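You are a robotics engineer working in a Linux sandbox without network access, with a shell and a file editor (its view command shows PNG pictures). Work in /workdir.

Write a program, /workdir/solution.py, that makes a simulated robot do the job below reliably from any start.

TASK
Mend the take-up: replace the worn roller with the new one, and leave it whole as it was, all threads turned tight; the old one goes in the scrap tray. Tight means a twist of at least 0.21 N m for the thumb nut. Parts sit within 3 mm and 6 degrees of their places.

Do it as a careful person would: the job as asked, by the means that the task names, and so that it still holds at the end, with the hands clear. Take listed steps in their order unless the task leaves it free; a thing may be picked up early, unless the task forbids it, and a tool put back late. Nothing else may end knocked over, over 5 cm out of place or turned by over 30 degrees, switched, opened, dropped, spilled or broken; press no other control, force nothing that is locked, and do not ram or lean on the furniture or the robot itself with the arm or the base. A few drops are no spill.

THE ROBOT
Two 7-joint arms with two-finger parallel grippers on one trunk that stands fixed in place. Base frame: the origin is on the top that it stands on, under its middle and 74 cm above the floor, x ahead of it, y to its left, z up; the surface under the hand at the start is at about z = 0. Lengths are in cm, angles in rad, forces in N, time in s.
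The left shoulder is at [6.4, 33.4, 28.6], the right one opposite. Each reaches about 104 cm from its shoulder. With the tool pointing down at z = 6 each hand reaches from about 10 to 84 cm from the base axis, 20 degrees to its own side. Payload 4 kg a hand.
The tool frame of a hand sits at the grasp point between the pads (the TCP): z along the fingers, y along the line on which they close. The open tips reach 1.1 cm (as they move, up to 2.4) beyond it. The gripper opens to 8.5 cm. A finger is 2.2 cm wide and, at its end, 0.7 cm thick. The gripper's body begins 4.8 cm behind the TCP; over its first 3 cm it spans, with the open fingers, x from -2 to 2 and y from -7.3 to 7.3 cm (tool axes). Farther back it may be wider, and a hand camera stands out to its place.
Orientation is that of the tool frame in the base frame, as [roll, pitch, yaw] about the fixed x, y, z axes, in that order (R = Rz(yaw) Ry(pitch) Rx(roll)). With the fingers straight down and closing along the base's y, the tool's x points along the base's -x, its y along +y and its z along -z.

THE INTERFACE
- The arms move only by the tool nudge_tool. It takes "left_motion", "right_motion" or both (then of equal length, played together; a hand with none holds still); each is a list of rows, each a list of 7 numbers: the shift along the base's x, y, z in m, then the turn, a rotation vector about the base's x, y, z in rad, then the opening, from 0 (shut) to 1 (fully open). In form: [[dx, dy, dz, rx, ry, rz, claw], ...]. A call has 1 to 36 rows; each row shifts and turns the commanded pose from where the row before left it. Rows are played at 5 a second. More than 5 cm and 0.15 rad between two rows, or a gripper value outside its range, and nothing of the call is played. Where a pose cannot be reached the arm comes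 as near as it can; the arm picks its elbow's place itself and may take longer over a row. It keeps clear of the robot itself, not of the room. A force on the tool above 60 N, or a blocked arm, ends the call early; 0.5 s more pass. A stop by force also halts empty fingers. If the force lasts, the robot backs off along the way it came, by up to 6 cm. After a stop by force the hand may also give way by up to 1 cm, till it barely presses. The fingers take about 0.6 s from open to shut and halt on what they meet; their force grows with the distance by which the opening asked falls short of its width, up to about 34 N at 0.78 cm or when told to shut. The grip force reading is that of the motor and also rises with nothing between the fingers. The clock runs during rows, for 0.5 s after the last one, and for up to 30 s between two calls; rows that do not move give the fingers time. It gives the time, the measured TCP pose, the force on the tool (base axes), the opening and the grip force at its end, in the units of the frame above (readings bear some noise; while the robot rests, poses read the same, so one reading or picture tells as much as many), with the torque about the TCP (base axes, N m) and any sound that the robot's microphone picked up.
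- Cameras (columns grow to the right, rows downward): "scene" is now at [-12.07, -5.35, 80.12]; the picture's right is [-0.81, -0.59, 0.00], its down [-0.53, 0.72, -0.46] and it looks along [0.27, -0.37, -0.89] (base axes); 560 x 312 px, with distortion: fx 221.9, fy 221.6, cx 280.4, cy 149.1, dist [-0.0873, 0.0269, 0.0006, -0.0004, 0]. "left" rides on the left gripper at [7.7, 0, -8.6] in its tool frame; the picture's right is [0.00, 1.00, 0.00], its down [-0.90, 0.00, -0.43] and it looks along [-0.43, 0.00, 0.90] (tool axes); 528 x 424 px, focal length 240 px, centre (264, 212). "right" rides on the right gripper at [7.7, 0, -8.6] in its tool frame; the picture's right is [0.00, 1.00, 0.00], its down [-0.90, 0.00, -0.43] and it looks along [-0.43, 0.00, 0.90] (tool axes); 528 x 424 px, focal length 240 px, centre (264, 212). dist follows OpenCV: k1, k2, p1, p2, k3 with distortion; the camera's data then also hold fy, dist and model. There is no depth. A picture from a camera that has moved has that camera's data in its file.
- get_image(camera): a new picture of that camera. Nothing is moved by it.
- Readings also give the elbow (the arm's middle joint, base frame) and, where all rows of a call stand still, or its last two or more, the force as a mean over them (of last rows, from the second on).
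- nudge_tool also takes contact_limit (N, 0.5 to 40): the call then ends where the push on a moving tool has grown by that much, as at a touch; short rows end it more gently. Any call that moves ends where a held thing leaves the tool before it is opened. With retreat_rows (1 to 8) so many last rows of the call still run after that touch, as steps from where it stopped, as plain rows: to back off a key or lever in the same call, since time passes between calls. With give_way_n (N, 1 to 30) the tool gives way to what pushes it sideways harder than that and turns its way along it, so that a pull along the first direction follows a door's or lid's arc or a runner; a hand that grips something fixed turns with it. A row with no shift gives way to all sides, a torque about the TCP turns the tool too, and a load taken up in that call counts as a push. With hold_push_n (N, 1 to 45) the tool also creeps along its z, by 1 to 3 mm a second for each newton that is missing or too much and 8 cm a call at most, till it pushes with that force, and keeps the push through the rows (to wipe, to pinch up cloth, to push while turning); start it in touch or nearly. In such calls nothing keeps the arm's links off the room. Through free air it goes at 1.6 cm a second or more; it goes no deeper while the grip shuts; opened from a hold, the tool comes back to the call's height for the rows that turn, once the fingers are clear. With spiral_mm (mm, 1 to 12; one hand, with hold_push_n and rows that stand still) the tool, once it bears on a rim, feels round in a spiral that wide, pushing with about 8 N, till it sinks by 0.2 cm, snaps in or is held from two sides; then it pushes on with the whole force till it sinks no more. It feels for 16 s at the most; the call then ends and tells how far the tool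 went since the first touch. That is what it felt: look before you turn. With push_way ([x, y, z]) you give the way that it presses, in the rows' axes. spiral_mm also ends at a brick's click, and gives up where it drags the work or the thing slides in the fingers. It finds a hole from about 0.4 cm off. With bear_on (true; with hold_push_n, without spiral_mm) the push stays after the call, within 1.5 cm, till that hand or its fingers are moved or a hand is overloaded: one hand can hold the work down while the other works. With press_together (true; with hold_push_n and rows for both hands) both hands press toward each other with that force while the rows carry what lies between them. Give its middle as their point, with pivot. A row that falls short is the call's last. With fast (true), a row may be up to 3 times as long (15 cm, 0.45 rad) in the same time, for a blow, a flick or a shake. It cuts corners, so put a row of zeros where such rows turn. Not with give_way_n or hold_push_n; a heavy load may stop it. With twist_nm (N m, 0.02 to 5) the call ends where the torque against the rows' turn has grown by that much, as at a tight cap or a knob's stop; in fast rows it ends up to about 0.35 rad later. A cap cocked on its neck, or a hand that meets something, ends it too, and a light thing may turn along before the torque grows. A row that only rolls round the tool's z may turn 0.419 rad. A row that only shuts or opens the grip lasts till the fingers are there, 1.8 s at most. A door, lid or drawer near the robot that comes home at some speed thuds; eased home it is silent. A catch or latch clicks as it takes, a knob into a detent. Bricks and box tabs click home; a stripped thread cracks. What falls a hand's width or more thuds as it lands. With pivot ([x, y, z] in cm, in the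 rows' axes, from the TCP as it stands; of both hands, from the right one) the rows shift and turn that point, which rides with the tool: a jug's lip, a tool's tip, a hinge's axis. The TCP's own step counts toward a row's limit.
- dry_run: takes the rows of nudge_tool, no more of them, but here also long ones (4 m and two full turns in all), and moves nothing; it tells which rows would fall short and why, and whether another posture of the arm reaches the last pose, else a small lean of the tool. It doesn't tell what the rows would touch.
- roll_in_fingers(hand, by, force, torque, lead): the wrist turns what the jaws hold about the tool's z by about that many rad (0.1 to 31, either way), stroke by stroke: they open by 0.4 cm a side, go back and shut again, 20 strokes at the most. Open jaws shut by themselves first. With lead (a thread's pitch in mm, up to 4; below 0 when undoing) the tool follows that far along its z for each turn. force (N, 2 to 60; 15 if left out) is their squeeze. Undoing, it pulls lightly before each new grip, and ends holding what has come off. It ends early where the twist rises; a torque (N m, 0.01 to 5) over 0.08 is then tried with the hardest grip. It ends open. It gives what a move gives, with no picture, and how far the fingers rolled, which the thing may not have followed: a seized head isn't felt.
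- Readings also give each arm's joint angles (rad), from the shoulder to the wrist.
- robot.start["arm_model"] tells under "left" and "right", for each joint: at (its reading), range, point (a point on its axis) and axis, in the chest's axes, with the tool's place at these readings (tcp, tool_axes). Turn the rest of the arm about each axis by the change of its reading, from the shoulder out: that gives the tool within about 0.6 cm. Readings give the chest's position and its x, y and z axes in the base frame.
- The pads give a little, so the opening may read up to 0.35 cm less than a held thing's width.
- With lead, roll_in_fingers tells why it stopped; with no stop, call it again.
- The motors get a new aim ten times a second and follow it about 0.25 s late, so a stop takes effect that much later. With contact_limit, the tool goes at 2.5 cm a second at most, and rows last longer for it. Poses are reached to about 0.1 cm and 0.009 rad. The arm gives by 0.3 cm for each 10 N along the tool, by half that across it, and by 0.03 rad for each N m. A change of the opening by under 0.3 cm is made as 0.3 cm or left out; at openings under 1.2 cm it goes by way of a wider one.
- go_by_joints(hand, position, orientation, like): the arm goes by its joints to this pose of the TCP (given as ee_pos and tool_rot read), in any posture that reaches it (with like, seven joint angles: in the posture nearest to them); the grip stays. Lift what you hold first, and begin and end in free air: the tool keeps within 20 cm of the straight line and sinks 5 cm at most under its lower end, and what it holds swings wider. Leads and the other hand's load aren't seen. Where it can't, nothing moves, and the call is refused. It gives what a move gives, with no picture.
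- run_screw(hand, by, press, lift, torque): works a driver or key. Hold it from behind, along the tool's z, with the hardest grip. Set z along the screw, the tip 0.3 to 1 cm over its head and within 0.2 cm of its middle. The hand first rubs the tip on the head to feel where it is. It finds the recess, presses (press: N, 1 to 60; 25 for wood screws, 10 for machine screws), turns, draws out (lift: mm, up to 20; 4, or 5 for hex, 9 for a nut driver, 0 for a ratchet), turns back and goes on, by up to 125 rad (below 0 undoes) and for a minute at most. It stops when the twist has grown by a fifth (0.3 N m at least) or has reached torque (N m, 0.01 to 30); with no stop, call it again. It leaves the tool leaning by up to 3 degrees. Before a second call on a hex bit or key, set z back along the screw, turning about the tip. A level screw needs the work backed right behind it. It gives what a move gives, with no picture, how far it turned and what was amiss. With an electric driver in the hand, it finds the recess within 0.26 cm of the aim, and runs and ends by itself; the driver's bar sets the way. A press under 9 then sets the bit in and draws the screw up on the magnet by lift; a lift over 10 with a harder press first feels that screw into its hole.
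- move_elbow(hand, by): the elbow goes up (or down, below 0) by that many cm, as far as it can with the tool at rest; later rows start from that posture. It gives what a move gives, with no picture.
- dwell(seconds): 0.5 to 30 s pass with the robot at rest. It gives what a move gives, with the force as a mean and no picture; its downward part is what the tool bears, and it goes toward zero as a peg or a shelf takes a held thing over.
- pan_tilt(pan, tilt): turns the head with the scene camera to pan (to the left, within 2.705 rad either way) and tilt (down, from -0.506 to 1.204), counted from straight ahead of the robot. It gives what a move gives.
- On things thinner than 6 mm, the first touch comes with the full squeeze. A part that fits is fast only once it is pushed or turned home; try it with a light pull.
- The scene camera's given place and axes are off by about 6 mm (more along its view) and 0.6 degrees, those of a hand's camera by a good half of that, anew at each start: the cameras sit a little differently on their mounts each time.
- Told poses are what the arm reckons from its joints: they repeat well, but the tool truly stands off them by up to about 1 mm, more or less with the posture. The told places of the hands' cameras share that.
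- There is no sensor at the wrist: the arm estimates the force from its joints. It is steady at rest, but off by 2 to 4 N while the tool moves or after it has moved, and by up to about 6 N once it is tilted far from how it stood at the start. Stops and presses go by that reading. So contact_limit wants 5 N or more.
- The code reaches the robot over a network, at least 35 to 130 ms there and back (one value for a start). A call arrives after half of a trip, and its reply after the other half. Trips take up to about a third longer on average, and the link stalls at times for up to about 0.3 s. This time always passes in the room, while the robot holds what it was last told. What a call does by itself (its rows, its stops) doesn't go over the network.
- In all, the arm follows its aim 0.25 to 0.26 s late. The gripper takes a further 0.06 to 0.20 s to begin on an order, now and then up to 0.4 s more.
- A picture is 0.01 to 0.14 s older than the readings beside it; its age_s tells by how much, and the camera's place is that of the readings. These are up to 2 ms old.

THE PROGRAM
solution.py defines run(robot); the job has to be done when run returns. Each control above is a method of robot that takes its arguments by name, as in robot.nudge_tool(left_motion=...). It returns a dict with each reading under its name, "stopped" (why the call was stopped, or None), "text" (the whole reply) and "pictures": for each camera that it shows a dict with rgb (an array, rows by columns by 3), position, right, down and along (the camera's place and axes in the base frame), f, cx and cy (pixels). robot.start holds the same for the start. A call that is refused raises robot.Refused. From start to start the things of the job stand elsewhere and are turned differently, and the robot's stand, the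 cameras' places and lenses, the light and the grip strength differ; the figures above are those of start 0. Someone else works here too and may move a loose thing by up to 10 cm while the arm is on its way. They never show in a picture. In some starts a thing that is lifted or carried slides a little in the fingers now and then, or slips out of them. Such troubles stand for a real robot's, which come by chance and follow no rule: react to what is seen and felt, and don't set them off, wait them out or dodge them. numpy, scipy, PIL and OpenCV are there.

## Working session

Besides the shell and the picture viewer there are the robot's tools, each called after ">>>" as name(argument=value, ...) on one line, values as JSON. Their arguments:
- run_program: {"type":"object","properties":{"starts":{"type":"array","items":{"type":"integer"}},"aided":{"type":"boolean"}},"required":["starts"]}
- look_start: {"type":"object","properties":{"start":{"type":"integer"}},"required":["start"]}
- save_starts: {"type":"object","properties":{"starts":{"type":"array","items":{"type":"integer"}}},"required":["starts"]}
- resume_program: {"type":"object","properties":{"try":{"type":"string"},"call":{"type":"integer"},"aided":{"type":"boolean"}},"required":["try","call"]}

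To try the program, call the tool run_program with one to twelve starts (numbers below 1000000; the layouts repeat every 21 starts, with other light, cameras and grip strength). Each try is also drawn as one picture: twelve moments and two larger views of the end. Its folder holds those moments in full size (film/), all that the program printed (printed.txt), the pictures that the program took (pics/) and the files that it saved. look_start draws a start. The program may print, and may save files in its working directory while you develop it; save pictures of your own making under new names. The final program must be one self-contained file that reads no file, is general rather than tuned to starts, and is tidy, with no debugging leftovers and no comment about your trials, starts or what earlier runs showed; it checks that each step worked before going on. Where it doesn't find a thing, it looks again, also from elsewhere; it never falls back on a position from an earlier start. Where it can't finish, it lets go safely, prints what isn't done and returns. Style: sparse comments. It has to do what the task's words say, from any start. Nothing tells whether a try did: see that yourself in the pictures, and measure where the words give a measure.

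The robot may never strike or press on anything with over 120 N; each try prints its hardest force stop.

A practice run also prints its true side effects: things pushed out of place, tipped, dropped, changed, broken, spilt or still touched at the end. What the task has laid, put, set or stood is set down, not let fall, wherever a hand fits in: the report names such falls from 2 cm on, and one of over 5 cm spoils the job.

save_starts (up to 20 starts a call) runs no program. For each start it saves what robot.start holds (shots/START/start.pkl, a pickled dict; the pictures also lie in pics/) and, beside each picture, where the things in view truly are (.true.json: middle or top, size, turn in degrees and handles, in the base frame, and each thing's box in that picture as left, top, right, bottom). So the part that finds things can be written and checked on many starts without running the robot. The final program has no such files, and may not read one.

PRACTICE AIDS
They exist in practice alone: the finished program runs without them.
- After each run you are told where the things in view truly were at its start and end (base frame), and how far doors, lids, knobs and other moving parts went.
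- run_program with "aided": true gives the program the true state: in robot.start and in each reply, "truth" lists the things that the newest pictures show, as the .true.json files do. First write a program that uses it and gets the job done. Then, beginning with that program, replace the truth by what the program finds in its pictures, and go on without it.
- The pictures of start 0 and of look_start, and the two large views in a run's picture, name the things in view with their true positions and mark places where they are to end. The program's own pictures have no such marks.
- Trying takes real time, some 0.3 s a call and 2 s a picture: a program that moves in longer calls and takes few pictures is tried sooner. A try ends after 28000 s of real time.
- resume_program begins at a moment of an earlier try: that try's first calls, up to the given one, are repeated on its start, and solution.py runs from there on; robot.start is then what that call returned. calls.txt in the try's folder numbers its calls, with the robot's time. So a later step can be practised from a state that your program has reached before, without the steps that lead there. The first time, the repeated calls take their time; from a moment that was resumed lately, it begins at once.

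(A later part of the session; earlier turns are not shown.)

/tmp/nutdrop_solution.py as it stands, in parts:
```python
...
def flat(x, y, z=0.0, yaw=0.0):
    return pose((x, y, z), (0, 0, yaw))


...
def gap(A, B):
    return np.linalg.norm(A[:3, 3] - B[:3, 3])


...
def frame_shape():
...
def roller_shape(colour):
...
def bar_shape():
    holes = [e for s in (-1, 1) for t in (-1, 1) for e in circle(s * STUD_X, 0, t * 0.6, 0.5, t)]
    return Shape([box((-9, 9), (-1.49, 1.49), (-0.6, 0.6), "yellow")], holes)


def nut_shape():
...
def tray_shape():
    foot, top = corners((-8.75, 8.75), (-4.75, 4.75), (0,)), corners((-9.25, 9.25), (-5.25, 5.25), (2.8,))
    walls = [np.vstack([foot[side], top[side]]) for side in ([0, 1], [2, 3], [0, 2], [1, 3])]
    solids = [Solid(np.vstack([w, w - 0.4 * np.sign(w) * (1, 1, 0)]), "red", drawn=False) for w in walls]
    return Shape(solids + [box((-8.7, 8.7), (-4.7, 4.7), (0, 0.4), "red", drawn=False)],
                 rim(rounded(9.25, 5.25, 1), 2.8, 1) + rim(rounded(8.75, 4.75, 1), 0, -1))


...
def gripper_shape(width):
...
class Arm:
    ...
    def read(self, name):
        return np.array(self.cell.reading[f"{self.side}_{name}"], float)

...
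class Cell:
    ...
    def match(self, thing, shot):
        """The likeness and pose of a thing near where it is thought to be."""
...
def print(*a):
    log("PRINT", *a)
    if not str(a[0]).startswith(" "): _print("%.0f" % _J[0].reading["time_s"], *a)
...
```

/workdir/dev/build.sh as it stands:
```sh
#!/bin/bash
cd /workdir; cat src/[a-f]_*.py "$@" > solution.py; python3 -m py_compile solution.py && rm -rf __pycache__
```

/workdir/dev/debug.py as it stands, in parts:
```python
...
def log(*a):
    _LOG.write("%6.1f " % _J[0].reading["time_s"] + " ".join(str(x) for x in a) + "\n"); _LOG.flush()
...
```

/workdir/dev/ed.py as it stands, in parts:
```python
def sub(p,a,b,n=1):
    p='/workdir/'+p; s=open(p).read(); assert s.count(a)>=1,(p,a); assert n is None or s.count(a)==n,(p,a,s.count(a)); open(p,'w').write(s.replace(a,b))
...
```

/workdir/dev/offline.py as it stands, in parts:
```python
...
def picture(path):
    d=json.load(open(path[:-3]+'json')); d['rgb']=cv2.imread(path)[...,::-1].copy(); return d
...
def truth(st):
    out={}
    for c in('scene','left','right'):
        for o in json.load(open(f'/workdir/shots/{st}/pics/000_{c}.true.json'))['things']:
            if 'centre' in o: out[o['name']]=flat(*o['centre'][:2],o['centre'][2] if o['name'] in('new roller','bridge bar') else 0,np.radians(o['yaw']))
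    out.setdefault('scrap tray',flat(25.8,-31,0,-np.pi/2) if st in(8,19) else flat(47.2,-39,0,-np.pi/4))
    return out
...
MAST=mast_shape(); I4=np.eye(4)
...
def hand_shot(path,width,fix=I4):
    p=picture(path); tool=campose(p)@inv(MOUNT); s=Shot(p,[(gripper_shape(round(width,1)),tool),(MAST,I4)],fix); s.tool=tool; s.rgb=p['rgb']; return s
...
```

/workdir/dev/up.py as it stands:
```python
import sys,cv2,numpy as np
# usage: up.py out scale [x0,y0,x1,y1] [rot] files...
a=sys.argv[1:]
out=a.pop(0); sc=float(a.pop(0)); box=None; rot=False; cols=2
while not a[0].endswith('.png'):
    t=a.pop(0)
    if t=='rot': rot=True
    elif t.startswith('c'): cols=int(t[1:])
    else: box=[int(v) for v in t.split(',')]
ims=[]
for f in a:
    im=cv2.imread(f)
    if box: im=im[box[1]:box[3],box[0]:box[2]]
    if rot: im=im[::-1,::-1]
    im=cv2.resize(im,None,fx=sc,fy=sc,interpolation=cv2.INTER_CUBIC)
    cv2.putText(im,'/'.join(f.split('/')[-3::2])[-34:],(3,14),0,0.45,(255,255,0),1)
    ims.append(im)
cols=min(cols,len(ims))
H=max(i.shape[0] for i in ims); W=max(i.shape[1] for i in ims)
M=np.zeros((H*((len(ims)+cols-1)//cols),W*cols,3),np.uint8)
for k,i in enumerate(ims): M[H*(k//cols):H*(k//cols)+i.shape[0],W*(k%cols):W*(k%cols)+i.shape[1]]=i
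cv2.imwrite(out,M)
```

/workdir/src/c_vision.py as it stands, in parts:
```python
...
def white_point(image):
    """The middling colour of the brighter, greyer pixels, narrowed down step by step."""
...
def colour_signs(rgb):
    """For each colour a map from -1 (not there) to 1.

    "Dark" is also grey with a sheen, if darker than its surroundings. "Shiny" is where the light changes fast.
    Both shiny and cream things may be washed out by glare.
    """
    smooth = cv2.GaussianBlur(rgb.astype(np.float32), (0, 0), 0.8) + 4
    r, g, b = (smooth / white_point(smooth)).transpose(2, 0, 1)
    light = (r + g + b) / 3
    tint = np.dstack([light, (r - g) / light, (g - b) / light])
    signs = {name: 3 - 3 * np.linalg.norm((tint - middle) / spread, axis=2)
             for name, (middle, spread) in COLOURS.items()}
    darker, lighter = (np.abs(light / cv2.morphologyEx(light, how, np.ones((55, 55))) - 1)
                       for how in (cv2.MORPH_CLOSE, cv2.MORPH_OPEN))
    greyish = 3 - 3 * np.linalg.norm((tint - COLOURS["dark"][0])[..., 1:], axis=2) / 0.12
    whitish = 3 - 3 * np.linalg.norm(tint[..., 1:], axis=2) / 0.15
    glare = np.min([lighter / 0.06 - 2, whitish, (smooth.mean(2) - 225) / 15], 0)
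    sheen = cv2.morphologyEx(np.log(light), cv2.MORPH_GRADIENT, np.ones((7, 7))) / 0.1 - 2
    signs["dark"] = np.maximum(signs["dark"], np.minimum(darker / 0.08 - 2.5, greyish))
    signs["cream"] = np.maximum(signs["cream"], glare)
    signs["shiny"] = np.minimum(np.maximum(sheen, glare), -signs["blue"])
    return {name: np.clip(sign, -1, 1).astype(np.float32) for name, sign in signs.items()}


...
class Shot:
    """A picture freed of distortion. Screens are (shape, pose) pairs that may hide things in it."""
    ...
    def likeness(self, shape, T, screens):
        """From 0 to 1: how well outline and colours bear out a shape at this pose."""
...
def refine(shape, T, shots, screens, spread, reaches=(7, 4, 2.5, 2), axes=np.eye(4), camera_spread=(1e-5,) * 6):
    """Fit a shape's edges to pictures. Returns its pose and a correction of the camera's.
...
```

View /tmp/m.png

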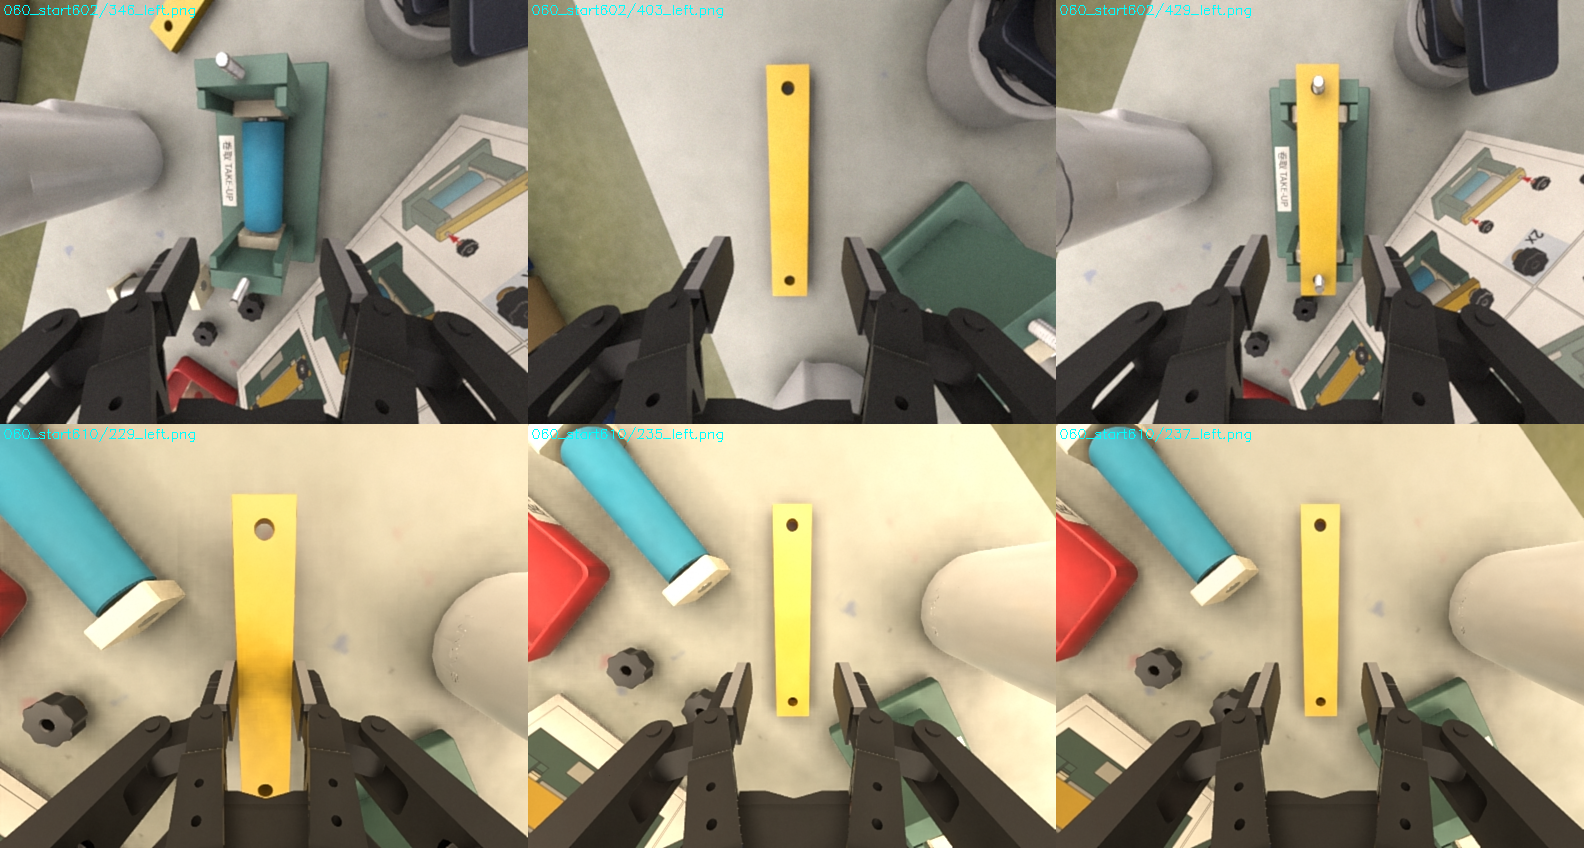

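```bash
cd /workdir && export OMP_NUM_THREADS=1 && cat > /tmp/t1.py <<'E'
import sys; sys.path.insert(0,'/workdir')
import numpy as np, cv2, solution as S
from PIL import Image
for n in ('229','235','237'):
    rgb=np.array(Image.open(f'/workdir/runs/060_start610/pics/{n}_left.png').convert('RGB'))
    sm=cv2.GaussianBlur(rgb.astype(np.float32),(0,0),0.8)+4
    w=S.white_point(sm); sg=S.colour_signs(rgb)
    print(n,'white',w.round())
    for v in (90,130,180,230):
        p=sm[v,258]; r,g,b=p/w; l=(r+g+b)/3
        print('  ',p.round(),np.round([l,(r-g)/l,(g-b)/l],2),sg['yellow'][v,258].round(2))
E
python3 /tmp/t1.py; grep get_image runs/060_start605/calls.txt | awk '{printf "%s:%s ", $1,$2}'; ls runs/060_start605/pics | grep png | tr '\n' ' '; cat dev/offline.py | head -80
```

```text
229 white [225. 206. 171.]
   [258. 242. 132.] [ 1.03 -0.02  0.39] -0.85
   [258. 236. 117.] [0.99 0.   0.47] -0.29
   [259. 232. 100.] [0.95 0.03 0.56] 0.29
   [256. 197.  59.] [0.81 0.23 0.75] 1.0
235 white [246. 226. 188.]
   [258. 259. 156.] [ 1.01 -0.09  0.31] -1.0
   [258. 259. 136.] [ 0.97 -0.1   0.43] -1.0
   [259. 259. 124.] [ 0.95 -0.1   0.51] -1.0
   [259. 247.  98.] [ 0.89 -0.05  0.64] -0.48
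237 white [222. 204. 169.]
   [259. 244. 141.] [ 1.07 -0.03  0.34] -1.0
   [259. 238. 122.] [ 1.02 -0.    0.44] -0.47
   [259. 235. 110.] [0.99 0.01 0.51] -0.04
   [259. 223.  88.] [0.93 0.08 0.62] 0.97
6:36.6 10:41.7 14:46.7 18:51.7 24:61.0 28:65.7 32:70.3 39:83.5 46:107.8 49:112.0 119:245.7 125:253.5 130:259.9 134:265.5 169:371.2 175:379.1 180:387.3 183:391.5 191:405.6 197:413.9 199:415.4 203:423.6 207:432.0 211:438.9 214:445.7 218:450.4 221:457.1 224:461.0 227:466.6 231:471.9 236:485.5 239:489.9 247:506.9 253:514.8 258:521.5 261:527.7 269:544.4 275:552.2 285:566.2 288:570.3 298:590.2 304:600.1 310:613.5 314:618.4 322:629.9 328:637.3 336:647.8 339:651.7 347:665.9 350:669.4 355:681.4 361:687.4 364:691.4 372:706.0 375:709.5 380:718.6 387:731.7 390:736.0 399:755.1 402:757.4 409:768.5 415:774.8 418:779.0 428:791.9 433:813.2 438:828.1 446:861.3 450:866.3 459:884.9 465:896.8 470:912.4 473:916.9 483:933.9 489:941.6 496:953.6 499:957.8 507:971.7 510:974.3 518:984.0 523:989.5 526:993.7 557:1095.8 561:1103.2 565:1110.8 571:1121.2 574:1125.5 582:1141.0 585:1143.6 595:1156.2 600:1163.3 603:1167.5 672:1302.5 676:1307.5 680:1312.8 684:1318.3 000_left.png 000_right.png 000_scene.png 008_left.png 013_left.png 018_left.png 023_left.png 030_right.png 035_right.png 040_right.png 048_right.png 057_left.png 061_left.png 145_left.png 152_left.png 157_left.png 161_left.png 202_left.png 209_left.png 214_left.png 217_left.png 226_left.png 232_left.png 235_left.png 239_left.png 243_left.png 248_left.png 251_scene.png 255_left.png 258_scene.png 261_scene.png 264_scene.png 268_left.png 273_left.png 276_left.png 285_left.png 291_left.png 297_left.png 300_left.png 308_left.png 315_left.png 325_right.png 328_right.png 339_right.png 345_right.png 352_right.png 356_right.png 364_right.png 370_right.png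 379_left.png 382_left.png 390_left.png 393_left.png 399_left.png 405_left.png 408_left.png 416_left.png 419_left.png 425_left.png 432_left.png 435_left.png 444_left.png 448_left.png 455_left.png 461_left.png 464_left.png 474_left.png 480_left.png 485_left.png 494_right.png 498_right.png 507_right.png 513_right.png 519_right.png 522_right.png 532_right.png 538_right.png 545_left.png 549_left.png 557_left.png 560_left.png 568_left.png 573_left.png 576_left.png 609_left.png 613_left.png 617_left.png 624_left.png 627_left.png 635_left.png 638_left.png 648_left.png 653_left.png 656_left.png 727_left.png 731_left.png 736_left.png 740_left.png import json,pickle,glob,os,sys,time
for f in('a_geometry','b_models','c_vision'):
    if os.path.exists(f'/workdir/src/{f}.py'): exec(compile(open(f'/workdir/src/{f}.py').read(),f,'exec'))
MOUNT=np.eye(4); MOUNT[:3,:3]=Rotation.from_matrix(np.array([[0,1,0],[-0.9026,0,-0.4305],[-0.4305,0,0.9026]]).T).as_matrix(); MOUNT[:3,3]=[7.7,0,-8.6]
def picture(path):
    d=json.load(open(path[:-3]+'json')); d['rgb']=cv2.imread(path)[...,::-1].copy(); return d
def campose(d):
    T=np.eye(4); T[:3,:3]=Rotation.from_matrix(np.array([d['right'],d['down'],d['along']]).T).as_matrix(); T[:3,3]=d['position']; return T
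def truth(st):
    out={}
    for c in('scene','left','right'):
        for o in json.load(open(f'/workdir/shots/{st}/pics/000_{c}.true.json'))['things']:
            if 'centre' in o: out[o['name']]=flat(*o['centre'][:2],o['centre'][2] if o['name'] in('new roller','bridge bar') else 0,np.radians(o['yaw']))
    out.setdefault('scrap tray',flat(25.8,-31,0,-np.pi/2) if st in(8,19) else flat(47.2,-39,0,-np.pi/4))
    return out
exec(compile(open('/workdir/src/d_arm.py').read(),'d_arm','exec'))
class Fake: pass
def fake_cell(st):
    c=Fake(); c.robot=Fake(); c.robot.start=c.reading=pickle.load(open(f'/workdir/shots/{st}/start.pkl','rb'))
    c.arms={k:Arm(c,k) for k in('left','right')}; return c
MAST=mast_shape(); I4=np.eye(4)
def start_shots(st):
    c=fake_cell(st); out={}
    for cam,p in c.reading['pictures'].items():
        scr=[(MAST,I4)]+[(a.column,I4) for a in c.arms.values()]+[(gripper_shape(8.5),a.tool) if k==cam else (a.body(),I4) for k,a in c.arms.items()]
        out[cam]=Shot(p,scr,I4); out[cam].rgb=p['rgb']
    return out
def hand_shot(path,width,fix=I4):
    p=picture(path); tool=campose(p)@inv(MOUNT); s=Shot(p,[(gripper_shape(round(width,1)),tool),(MAST,I4)],fix); s.tool=tool; s.rgb=p['rgb']; return s
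def overlay(shot,items,sc=2,screens=()):
    im=cv2.resize((np.clip(shot.tone**2-0.02,0,1)*255).astype(np.uint8)[...,::-1].copy(),None,fx=sc,fy=sc,interpolation=cv2.INTER_CUBIC)
    for k,(sh,T) in enumerate(items):
        _,uv,n=shot.edges(sh,T,items[:k]+items[k+1:]+list(screens))
        for q in uv: cv2.circle(im,tuple(np.round(((q+0.5)*sc-0.5)*16).astype(int)),12,[(0,0,255),(255,0,0),(255,0,255),(0,255,255),(255,255,0),(0,255,0)][k%6],-1,cv2.LINE_AA,4)
    return im
def whole_shape():
    return joined([(frame_shape(),I4),(roller_shape('brown'),flat(0,0,3.7)),(roller_shape('shiny'),flat(0,0,7.9)),(bar_shape(),flat(0,0,10.7))]+[(nut_shape(),flat(s*7.5,0,12.4)) for s in(-1,1)])
for f in('e_cell','f_job'): exec(compile(open(f'/workdir/src/{f}.py').read(),f,'exec'))
def true_job(st):
    r=Fake(); r.start=pickle.load(open(f'/workdir/shots/{st}/start.pkl','rb')); j=Job(r); t=truth(st)
    j.leaflet.T,j.frame.T,j.tray.T,j.new.T=[t[k] for k in('take-up leaflet','take-up frame','scrap tray','new roller')]
    j.assume_wall()
    for a in j.arms: a.rest=j.resting_pose(a)
    j.worker=max(j.arms,key=lambda arm:np.linalg.norm((arm.shoulder-j.frame.T[:3,3])[:2])); return j
def load_job(path):
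    src=open('/workdir/dev/debug.py').read(); a=src.index('def _restore'); exec(src[a:src.index('_STATE = None')],globals())
    d=pickle.load(open(path,'rb')); r=Fake(); r.start=d['start']; j=Job(r); _restore(j,d); return j
```

```bash
cd /workdir && b=runs/060_start605/pics; python3 dev/up.py /tmp/m.png 1 c3 $b/232_left.png $b/235_left.png $b/239_left.png $b/243_left.png $b/248_left.png $b/255_left.png $b/268_left.png $b/273_left.png $b/276_left.png
```

```text
(no output)
```

View /tmp/m.png

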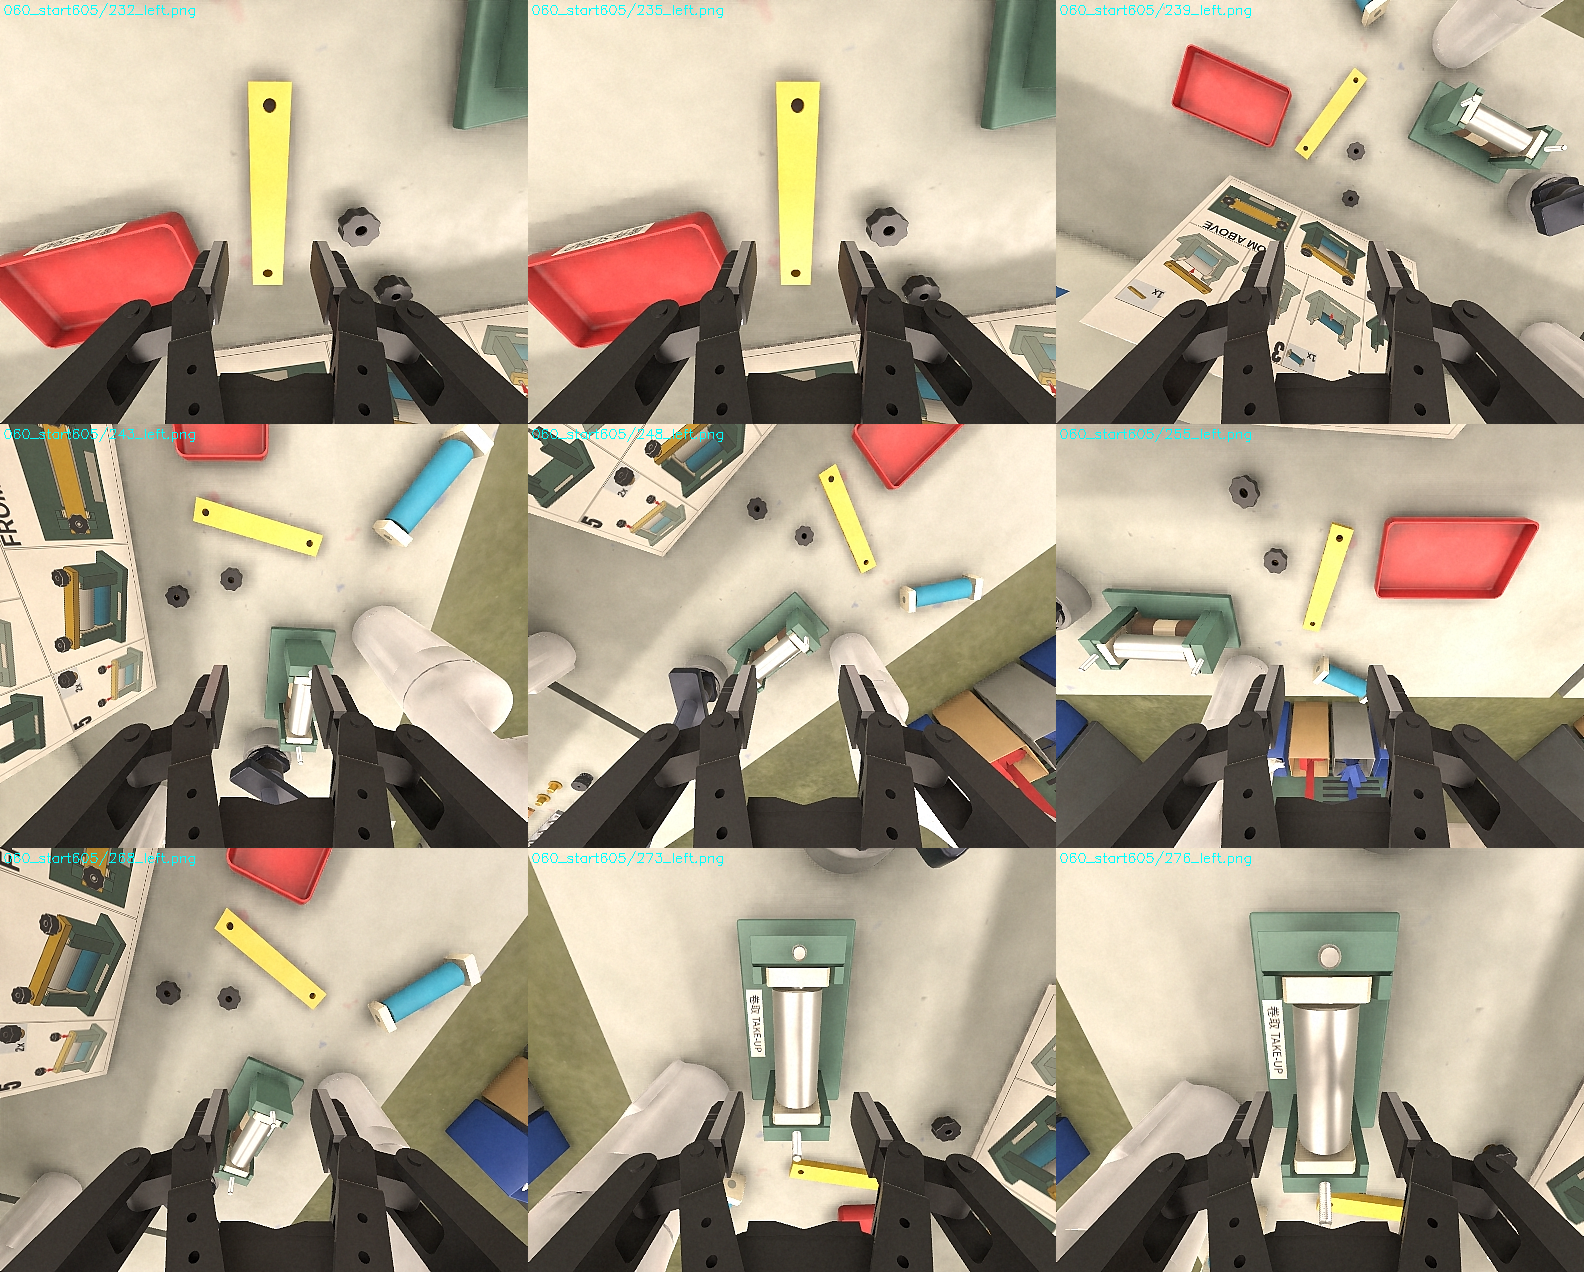

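```bash
cd /workdir && cat > /tmp/t2.py <<'E'
import glob,re,collections,numpy as np
D=collections.defaultdict(list)
for f in sorted(glob.glob('/workdir/runs/04[4-8]_*/log.txt')+glob.glob('/workdir/runs/05*/log.txt')):
    for l in open(f):
        m=re.match(r'\s*([\d.]+)\s+track (.*?) (True|False) L([\d.]+)',l)
        if m: D[m[2].replace('first ','').replace('second ','')].append((float(m[4]),f.split('/')[3],m[1],m[3]))
for k,v in D.items():
    L=np.array([x[0] for x in v]); print(k,len(v),np.percentile(L,[0.5,1,2,5,25,50]).round(2))
    print('   ',[(x[0],x[1].replace('_start','/'),x[2]) for x in sorted(v) if 0.4<x[0]<0.62][:14])
E
python3 /tmp/t2.py; sed -n 1,60p dev/debug.py | cut -c1-220
```

```text
leaflet 152 [0.67 0.71 0.75 0.81 0.94 0.97]
    []
new roller 782 [0.   0.   0.   0.05 0.86 0.89]
    [(0.42, '044/139', '80.3'), (0.42, '048/422', '554.0'), (0.42, '048/422', '78.7'), (0.43, '044/139', '505.3'), (0.46, '044/139', '502.8'), (0.55, '048/420', '630.5'), (0.58, '046/250', '54.2'), (0.58, '048/422', '556.4')]
take-up 2190 [0.67 0.69 0.72 0.75 0.81 0.84]
    [(0.59, '048/439', '841.0'), (0.6, '048/439', '826.9')]
thumb nut 2073 [0.   0.   0.   0.53 0.84 0.87]
    [(0.41, '046/250', '374.1'), (0.43, '048/430', '4580.6'), (0.43, '050/472', '377.1'), (0.43, '053/484', '957.7'), (0.44, '047/404', '843.2'), (0.45, '050/454', '1268.2'), (0.45, '052/468', '1165.7'), (0.46, '048/430', '4060.4'), (0.49, '047/404', '839.8'), (0.5, '044/109', '933.5'), (0.5, '044/109', '966.7'), (0.5, '053/481', '680.5'), (0.51, '048/430', '4573.7'), (0.51, '048/440', '863.1')]
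bridge bar 786 [0.   0.   0.42 0.79 0.93 0.95]
    [(0.41, '048/422', '750.9'), (0.42, '044/145', '675.2'), (0.42, '048/422', '748.1'), (0.46, '048/430', '1091.3'), (0.46, '059/503', '360.8'), (0.58, '050/461', '373.1'), (0.61, '048/437', '815.2')]
steel roller 733 [0.05 0.15 0.53 0.75 0.84 0.87]
    [(0.51, '048/424', '501.9'), (0.54, '046/128', '471.9'), (0.56, '046/317', '437.8'), (0.58, '048/440', '725.2'), (0.6, '048/440', '437.3')]
worn roller 581 [0.   0.01 0.05 0.73 0.81 0.84]
    [(0.43, '050/454', '495.3'), (0.53, '048/433', '542.8'), (0.56, '044/109', '515.6'), (0.57, '048/440', '536.1')]
scrap tray 153 [0.76 0.78 0.82 0.91 0.96 0.97]
    []


# ---- practice logging
import time as _time
_LOG = open("log.txt", "w")
_TL = open("truth.jsonl", "w")
_ML = open("moves.jsonl", "w")
_J = [None]
_TRUTH = [[]]
_print = print
def log(*a):
    _LOG.write("%6.1f " % _J[0].reading["time_s"] + " ".join(str(x) for x in a) + "\n"); _LOG.flush()
def print(*a):
    log("PRINT", *a)
    if not str(a[0]).startswith(" "): _print("%.0f" % _J[0].reading["time_s"], *a)
def _r(v, n=2): return np.round(v, n).tolist()
def _err(t):
    key = {"take-up": "take-up frame", "leaflet": "take-up leaflet"}.get(t.name, "thumb nut" if "nut" in t.name else t.name)
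    W = t.where
    c = [o for o in _TRUTH[0] if o["name"] == key and "centre" in o]
    if not c: return "at %s" % _r(W[:3, 3])
    o = min(c, key=lambda o: np.linalg.norm(np.array(o["centre"])[:2] - W[:2, 3]))
    d = W[:3, 3] - o["centre"]
    if not isinstance(t, Part): d[2] = W[2, 3]
    return "at %s err %s yaw %.1f tilt %.1f/%s" % (_r(W[:3, 3], 1), _r(d), np.degrees(wrap(heading(W) - np.radians(o["yaw"]), t.period)), np.degrees(np.arccos(np.clip(W[2, 2], -1, 1))), o.get("tilt"))
def _wrap(cls, name, after=None, before=None):
    f = getattr(cls, name)
    def g(self, *a, **k):
        if before: before(self, *a, **k)
        r = f(self, *a, **k)
        if after: after(self, r, *a, **k)
        return r
    setattr(cls, name, g)
_L = [0]
class _Spy:
    def __init__(s, r): s._r = r; s.start = _STATE['start'] if _STATE else r.start; s.Refused = r.Refused; _TRUTH[0] = r.start.get("truth", []); s.n = 0
    def __getattr__(s, k):
        f = getattr(s._r, k)
        def g(**a):
            before = _J[0].reading; r = f(**a); s.n += 1
            if k in ("nudge_tool", "move_elbow", "go_by_joints"):
                sd = "left" if "left_motion" in a or a.get("hand") == "left" else "right"
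                _ML.write(__import__("json").dumps(dict(k=k, n=s.n, t=r["time_s"], side=sd, rows=np.round(a.get(sd + "_motion", []), 5).tolist(), q0=list(before[sd + "_joint angles"]), q1=list(r[sd + "_joint angles"]), e
            if k == "get_image": _TRUTH[0] = r.get("truth", []); log("pic", s.n, a["camera"]); _TL.write(__import__("json").dumps(dict(t=r.get("time_s"), truth=_TRUTH[0], widths=[x.width for x in _J[0].arms])) + "\n"); _
            elif k == "dry_run":
                if "every row is in reach" not in r["text"]: log("dry", r["text"][22:140].replace("\n", " "))
            else:
                extra = [l for l in r["text"].split("\n") if not l.startswith(("left", "right", "chest", "head", "time_s", "stopped", "stops so"))]
                if r["stopped"] or extra or "out of reach" in r["text"]: log("call", s.n, (r["stopped"] or "")[:95], extra)
            return r
        return g
_init = Job.__init__
def _new_init(self, robot):
    _J[0] = self; _init(self, _Spy(robot))
Job.__init__ = _new_init
_wrap(Cell, "fit_loose", lambda s, r, *a, **k: _L.__setitem__(0, max(_L[0], r[0])))
_wrap(Cell, "match", lambda s, r, *a, **k: _L.__setitem__(0, r[0]))
_wrap(Cell, "spot", before=lambda s, *a: _L.__setitem__(0, 0))
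_wrap(Cell, "track", lambda s, r, t, shot, *a: log(" track", t.name, r, "L%.2f" % _L[0], _err(t), "rel %s" % _r(np.r_[t.T[:3, 3], rotvec(t.T) * (t.holder is s.frame)]) if t.holder else ""))
_wrap(Cell, "spot", lambda s, r, t, *a: log(" spot", t.name, r, "L%.2f" % _L[0], _err(t) if r else "", "ASKEW" if r and t.askew else "", t.holder.name if r and t.holder else ""))
```

```bash
cd /workdir && ls dev && cat dev/par.sh && head -c 900 runs/059_start500/truth.jsonl && cat dev/ed.py && ls -t dev/*.py | head -12 | xargs wc -l
```

```text
ba.py
build.sh
debug.py
drop.py
dropbuild.sh
e1.py
e2.py
e3.py
e4.py
e5.py
e6.py
e7.py
e8.py
ed.py
ik.py
lg.sh
lib0.py
meas.py
moved.py
nutdrop.py
offline.py
par.sh
pic.py
resume.sh
resume2.sh
shapes_par.py
stands.py
t_drop.py
t_hand.py
t_like.py
t_map.py
t_moved.py
t_plan.py
t_spot.py
t_start.py
t_survey.py
t_tumble.py
t_wall.py
top.py
up.py
vis0.py
x1.py
x10.py
x2.py
x3.py
x4.py
x5.py
x6.py
x7.py
x8.py
x9.py
#!/bin/bash
# par.sh script args...: the args split over two processes
export OMP_NUM_THREADS=1 OPENBLAS_NUM_THREADS=1; s=$1; shift; a=(); b=(); i=0
for x in "$@"; do if (( i++ % 2 )); then b+=($x); else a+=($x); fi; done
python3 $s "${a[@]}" > /tmp/pa.txt 2>&1 & python3 $s "${b[@]}" > /tmp/pb.txt 2>&1; wait; cat /tmp/pa.txt /tmp/pb.txt | sort -s -n -k1,1
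{"t": null, "truth": [{"name": "take-up frame", "centre": [9.1, -16.8, 6.5], "size": [20.0, 11.0, 12.9], "yaw": -48.0, "tilt": 0, "foot_top_z": [0.0, 12.9]}, {"name": "new roller", "centre": [20.0, -48.1, 2.1], "size": [13.1, 4.2, 4.2], "yaw": -78.0, "tilt": 0, "foot_top_z": [0.0, 4.2]}, {"name": "steel roller", "centre": [9.1, -16.8, 7.9], "size": [13.1, 4.2, 4.2], "yaw": -48.0, "tilt": 0, "foot_top_z": [5.8, 10.0]}, {"name": "bridge bar", "centre": [9.1, -16.8, 10.7], "size": [18.0, 3.0, 1.2], "yaw": -48.0, "tilt": 0, "foot_top_z": [10.1, 11.3]}, {"name": "thumb nut", "centre": [4.1, -11.2, 12.4], "size": [3.2, 3.2, 2.2], "yaw": -48.0, "tilt": 0, "foot_top_z": [11.3, 13.5]}, {"name": "thumb nut", "centre": [14.1, -22.4, 12.4], "size": [3.2, 3.2, 2.2], "yaw": -48.0, "tilt": 0, "foot_top_z": [11.3, 13.5]}, {"name": "worn roller", "centre": [9.1, -16.8, 3.7], "size": [13.1, 4.2, 4.2], "yadef sub(p,a,b,n=1):
    p='/workdir/'+p; s=open(p).read(); assert s.count(a)>=1,(p,a); assert n is None or s.count(a)==n,(p,a,s.count(a)); open(p,'w').write(s.replace(a,b))
def between(p,a,b,new):
    p='/workdir/'+p; s=open(p).read(); i=s.index(a); k=s.index(b,i); open(p,'w').write(s[:i]+new+s[k:])
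A,B,C,D,E,F='src/a_geometry.py','src/b_models.py','src/c_vision.py','src/d_arm.py','src/e_cell.py','src/f_job.py'
G='dev/debug.py'
   12 dev/t_survey.py
   16 dev/nutdrop.py
  110 dev/debug.py
   24 dev/drop.py
   29 dev/ik.py
   47 dev/t_plan.py
   19 dev/t_wall.py
   47 dev/offline.py
   13 dev/stands.py
   51 dev/t_like.py
   15 dev/t_drop.py
   16 dev/t_map.py
  399 total
```

```bash
cd /workdir && cat > dev/t_gain.py <<'E'
exec(open('/workdir/dev/offline.py').read())
SH={'new roller':roller_shape('blue'),'worn roller':roller_shape('brown'),'steel roller':roller_shape('shiny'),'bridge bar':bar_shape(),'thumb nut':nut_shape(),'scrap tray':tray_shape(),'take-up frame':frame_shape()}
VAR={'orig':None,'w235':(235,(1,1,1)),'w255':(255,(1,1,1)),'warm250':(225,(1.1,1.0,0.82)),'cool250':(228,(0.88,1.0,1.1)),'w120':(120,(1,1,1))}
rng=np.random.default_rng(0); out=[]
for run in sys.argv[1:]:
    d=f'/workdir/runs/{run}'
    f=sorted(glob.glob(d+'/pics/*.png'),key=lambda p:int(os.path.basename(p).split('_')[0]))
    T=[json.loads(l) for l in open(d+'/truth.jsonl')]; f=f[len(f)-len(T):]
    for i in rng.permutation(len(f))[:14]:
        path,t=f[i],T[i]
        if 'scene' in path: continue
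        width=t['widths'][int('right' in path)]
        shot=hand_shot(path,width); p=picture(path)
        items=[(o['name'],SH[o['name']],flat(*o['centre'][:2],0 if o['name'] in('scrap tray','take-up frame') else o['centre'][2],np.radians(o['yaw']))) for o in t['truth'] if o['name'] in SH and 'centre' in o and o.get('tilt',0)<5]
        shots={}
        w=white_point(cv2.GaussianBlur(p['rgb'].astype(np.float32),(0,0),0.8)+4)-4
        for k,v in VAR.items():
            q=dict(p)
            if v: q['rgb']=np.uint8(np.clip(p['rgb']/w*v[0]*np.array(v[1]),0,255))
            shots[k]=Shot(q,[(gripper_shape(round(width,1)),shot.tool),(MAST,I4)],I4)
        for k,(name,sh,P) in enumerate(items):
            if name=='take-up frame' or gap(P,shot.camera)>40: continue
            scr=[(s,Q) for n,s,Q in items[:k]+items[k+1:]]
            best_=max(((lambda R:(shot.likeness(sh,R,scr),R))(refine(sh,P@flat(0,0,0,a),[shot],scr,np.array([.6,.6,.2,.01,.01,.06]))[0]) for a in ((0,0.26,0.52) if 'nut' in name else (0,))),key=lambda x:x[0])
            if best_[0]<0.7: continue
            print(0,json.dumps(dict(path=path,name=name,white=w.round().tolist(),L={v:round(float(s.likeness(sh,best_[1],scr)),2) for v,s in shots.items()})),flush=True)
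E
cat > /tmp/sum.py <<'E'
import sys,json,collections,numpy as np
D=collections.defaultdict(list)
for l in open(sys.argv[1]):
    if l.startswith('0 {'): d=json.loads(l[2:]); D[d['name']].append(d)
    else: print(l.rstrip())
for n,v in D.items():
    print(n,len(v))
    for k in v[0]['L']:
        L=np.array([d['L'][k] for d in v]); print('   %-8s'%k,np.percentile(L,[2,10,50]).round(2),'<0.5: %.0f%%'%(100*(L<0.5).mean()),'<0.62: %.0f%%'%(100*(L<0.62).mean()))
W=np.array([d['white'] for v in D.values() for d in v]); print(np.percentile(W,[0,5,50,95,100],axis=0))
E
time dev/par.sh dev/t_gain.py $(ls runs | grep "^059\|^047") > /tmp/gain0.txt; python3 /tmp/sum.py /tmp/gain0.txt
```

```text
thumb nut 277
   orig     [0.72 0.79 0.86] <0.5: 0% <0.62: 0%
   w235     [0.74 0.79 0.86] <0.5: 0% <0.62: 0%
   w255     [0.74 0.79 0.86] <0.5: 0% <0.62: 0%
   warm250  [0.74 0.79 0.86] <0.5: 0% <0.62: 0%
   cool250  [0.74 0.79 0.86] <0.5: 0% <0.62: 0%
   w120     [0.72 0.79 0.85] <0.5: 0% <0.62: 0%
worn roller 57
   orig     [0.71 0.73 0.84] <0.5: 0% <0.62: 0%
   w235     [0.66 0.72 0.82] <0.5: 0% <0.62: 0%
   w255     [0.64 0.7  0.81] <0.5: 0% <0.62: 0%
   warm250  [0.63 0.7  0.83] <0.5: 0% <0.62: 2%
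   cool250  [0.64 0.7  0.82] <0.5: 0% <0.62: 2%
   w120     [0.62 0.71 0.84] <0.5: 0% <0.62: 4%
new roller 112
   orig     [0.73 0.77 0.87] <0.5: 0% <0.62: 0%
   w235     [0.68 0.73 0.84] <0.5: 0% <0.62: 2%
   w255     [0.6  0.7  0.82] <0.5: 0% <0.62: 4%
   warm250  [0.73 0.76 0.87] <0.5: 0% <0.62: 0%
   cool250  [0.71 0.74 0.86] <0.5: 0% <0.62: 1%
   w120     [0.72 0.76 0.87] <0.5: 0% <0.62: 0%
scrap tray 62
   orig     [0.7  0.74 0.88] <0.5: 0% <0.62: 0%
   w235     [0.7  0.75 0.88] <0.5: 0% <0.62: 0%
   w255     [0.66 0.74 0.88] <0.5: 0% <0.62: 0%
   warm250  [0.69 0.75 0.88] <0.5: 0% <0.62: 0%
   cool250  [0.7  0.75 0.88] <0.5: 0% <0.62: 0%
   w120     [0.7  0.73 0.88] <0.5: 0% <0.62: 0%
bridge bar 158
   orig     [0.72 0.79 0.92] <0.5: 0% <0.62: 0%
   w235     [0.35 0.54 0.77] <0.5: 6% <0.62: 14%
   w255     [0.2  0.4  0.65] <0.5: 20% <0.62: 41%
   warm250  [0.02 0.06 0.32] <0.5: 78% <0.62: 93%
   cool250  [0.71 0.78 0.88] <0.5: 0% <0.62: 0%
   w120     [0.71 0.79 0.92] <0.5: 0% <0.62: 0%
steel roller 113
   orig     [0.71 0.73 0.83] <0.5: 0% <0.62: 0%
   w235     [0.66 0.72 0.81] <0.5: 0% <0.62: 0%
   w255     [0.54 0.71 0.8 ] <0.5: 2% <0.62: 4%
   warm250  [0.54 0.63 0.79] <0.5: 1% <0.62: 9%
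   cool250  [0.66 0.73 0.82] <0.5: 0% <0.62: 0%
   w120     [0.65 0.71 0.82] <0.5: 0% <0.62: 1%
[[109. 105.  95.]
 [135. 128. 111.]
 [171. 165. 149.]
 [212. 203. 189.]
 [232. 226. 210.]]
real	3m24.551s
user	6m35.804s
sys	0m1.608s
```

```bash
cd /workdir && python3 - <<'E'
exec(open('dev/ed.py').read())
sub(C,'''    Both shiny and cream things may be washed out by glare.
''','''    Both shiny and cream things may be washed out by glare, and yellow ones turn lemon where red is at its limit.
''')
sub(C,'''    signs["cream"] = np.maximum(signs["cream"], glare)
''','''    signs["cream"] = np.maximum(signs["cream"], glare)
    signs["yellow"] = np.maximum(signs["yellow"], np.minimum((smooth[..., 0] - 244) / 6, tint[..., 2] / 0.07 - 2.5))
''')
E
awk 'length>120' src/*.py; time dev/par.sh dev/t_gain.py $(ls runs | grep "^059\|^047") > /tmp/gain1.txt; python3 /tmp/sum.py /tmp/gain1.txt | grep -A6 "bridge bar"; dev/build.sh; python3 /tmp/t1.py
```

```text
bridge bar 165
   orig     [0.72 0.8  0.92] <0.5: 0% <0.62: 0%
   w235     [0.69 0.75 0.87] <0.5: 0% <0.62: 0%
   w255     [0.66 0.7  0.83] <0.5: 0% <0.62: 1%
   warm250  [0.71 0.76 0.87] <0.5: 0% <0.62: 0%
   cool250  [0.69 0.76 0.88] <0.5: 0% <0.62: 1%
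   w120     [0.59 0.76 0.91] <0.5: 1% <0.62: 2%
229 white [225. 206. 171.]
   [258. 242. 132.] [ 1.03 -0.02  0.39] 1.0
   [258. 236. 117.] [0.99 0.   0.47] 1.0
   [259. 232. 100.] [0.95 0.03 0.56] 1.0
   [256. 197.  59.] [0.81 0.23 0.75] 1.0
235 white [246. 226. 188.]
   [258. 259. 156.] [ 1.01 -0.09  0.31] 1.0
   [258. 259. 136.] [ 0.97 -0.1   0.43] 1.0
   [259. 259. 124.] [ 0.95 -0.1   0.51] 1.0
   [259. 247.  98.] [ 0.89 -0.05  0.64] 1.0
237 white [222. 204. 169.]
   [259. 244. 141.] [ 1.07 -0.03  0.34] 1.0
   [259. 238. 122.] [ 1.02 -0.    0.44] 1.0
   [259. 235. 110.] [0.99 0.01 0.51] 1.0
   [259. 223.  88.] [0.93 0.08 0.62] 1.0
real	3m24.368s
user	6m35.394s
sys	0m1.143s
```

```bash
cd /workdir && export OMP_NUM_THREADS=1 && cat > /tmp/t3.py <<'E'
import glob,re,collections,numpy as np,json
for f in sorted(glob.glob('/workdir/runs/04[67]_*/log.txt')+glob.glob('/workdir/runs/05*/log.txt')):
    for l in open(f):
        m=re.match(r'\s*([\d.]+)\s+track (.*?) False L([\d.]+) at (\[.*?\]) err (\[.*?\])(.*)',l)
        if m and np.linalg.norm(json.loads(m[5]))<1.0 and m[2]!='leaflet': print(f.split('/')[3],l.strip()[:150])
E
python3 /tmp/t3.py; cat > /tmp/t4.py <<'E'
import sys; sys.path.insert(0,'/workdir')
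import numpy as np, cv2, solution as S
from PIL import Image
ims=[]
for n in ('232','239','243','248','255','268'):
    rgb=np.array(Image.open(f'/workdir/runs/060_start605/pics/{n}_left.png').convert('RGB'))
    ims.append(np.uint8(127.5*(1+S.colour_signs(rgb)['yellow'])))
cv2.imwrite('/tmp/m.png',cv2.resize(np.vstack([np.hstack(ims[:3]),np.hstack(ims[3:])]),None,fx=0.6,fy=0.6,interpolation=cv2.INTER_AREA))
E
python3 /tmp/t4.py
```

```text
046_start317 56.0  track new roller False L0.00 at [2.3, -45.8, 2.1] err [0.01, 0.58, 0.01] yaw 1.2 tilt 0.0/0
046_start359 56.8  track new roller False L0.00 at [2.6, -47.0, 2.1] err [0.3, -0.6, 0.01] yaw 0.4 tilt 0.0/0
047_start399 54.6  track new roller False L0.00 at [35.3, -46.9, 2.1] err [-0.32, 0.22, 0.01] yaw -0.0 tilt 0.0/0
047_start400 54.7  track new roller False L0.00 at [32.6, -40.3, 2.1] err [-0.12, -0.12, 0.01] yaw -0.3 tilt 0.0/0
047_start404 828.2  track second thumb nut False L0.53 at [14.0, 10.0, 3.7] err [-0.07, 0.14, 0.06] yaw 0.1 tilt 89.8/90 rel [0.17, 0.0, 1.95, -0.0, -0.0, 0.0]
047_start404 839.8  track second thumb nut False L0.49 at [14.0, 10.0, 1.2] err [-0.12, 0.08, -0.4] yaw 0.1 tilt 90.1/90
047_start404 843.2  track second thumb nut False L0.44 at [14.0, 10.0, 1.2] err [-0.12, 0.08, -0.4] yaw 0.1 tilt 90.1/90
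047_start411 86.2  track new roller False L0.00 at [20.6, -48.5, 2.1] err [-0.36, -0.01, 0.01] yaw -1.0 tilt 0.0/0
047_start416 84.9  track new roller False L0.00 at [20.1, -48.0, 2.1] err [0.14, 0.12, 0.01] yaw 0.4 tilt 0.0/0
050_start441 55.6  track new roller False L0.00 at [35.7, -47.2, 2.1] err [0.06, -0.14, 0.01] yaw -0.3 tilt 0.0/0
050_start441 1400.4  track first thumb nut False L0.54 at [26.0, -45.9, 3.6] err [-0.09, -0.04, 0.07] yaw 17.1 tilt 90.0/90 rel [0.17, 0.0, 2.33, 0.0, -0.0, -0.0]
050_start445 53.9  track new roller False L0.00 at [37.8, -45.5, 2.1] err [-0.25, 0.42, 0.01] yaw -0.3 tilt 0.0/0
050_start454 1268.2  track first thumb nut False L0.45 at [22.1, -40.0, 3.5] err [0.05, 0.12, -0.1] yaw -10.3 tilt 90.2/90 rel [0.17, 0.0, 1.91, -0.0, -0.0, 0.0]
052_start468 1165.7  track second thumb nut False L0.45 at [32.1, -42.0, 3.5] err [-0.04, -0.14, -0.05] yaw 0.1 tilt 90.0/90 rel [0.27, 0.0, 2.22, -0.0, -0.0, 0.0]
053_start479 95.1  track new roller False L0.00 at [20.6, -48.8, 2.1] err [0.57, -0.73, 0.01] yaw 0.4 tilt 0.0/0
053_start484 957.7  track first thumb nut False L0.43 at [16.1, -14.1, 2.5] err [-0.0, -0.04, 0.58] yaw 8.2 tilt 139.2/139
059_start505 50.7  track new roller False L0.00 at [32.9, -40.1, 2.1] err [0.21, 0.13, 0.01] yaw 0.4 tilt 0.0/0
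059_start508 49.1  track new roller False L0.00 at [37.8, -46.3, 2.1] err [-0.24, -0.36, 0.01] yaw 0.1 tilt 0.0/0
059_start511 84.4  track new roller False L0.00 at [18.7, -47.5, 2.6] err [0.27, 0.34, 0.51] yaw 0.8 tilt 5.1/0
```

View /tmp/m.png

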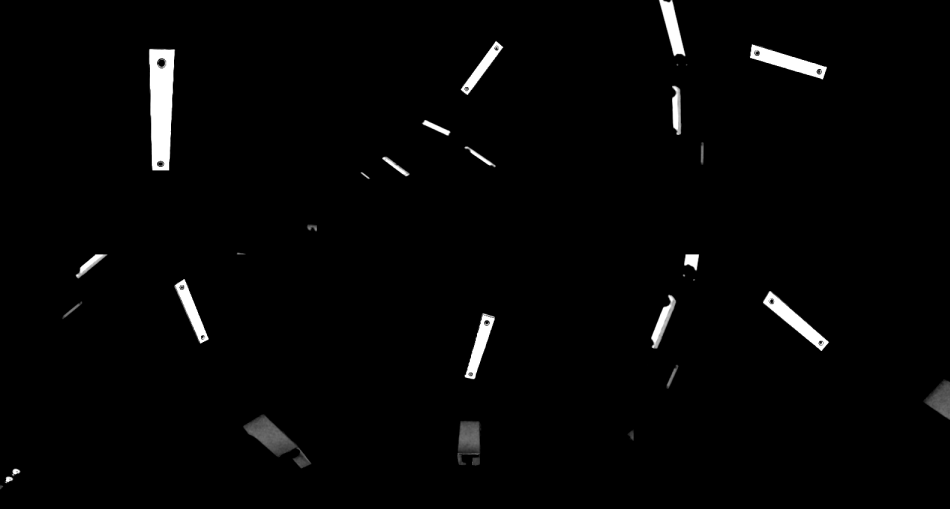

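```bash
cd /workdir && dev/build.sh dev/debug.py && python3 -m py_compile solution.py
```

```text
(no output)
```

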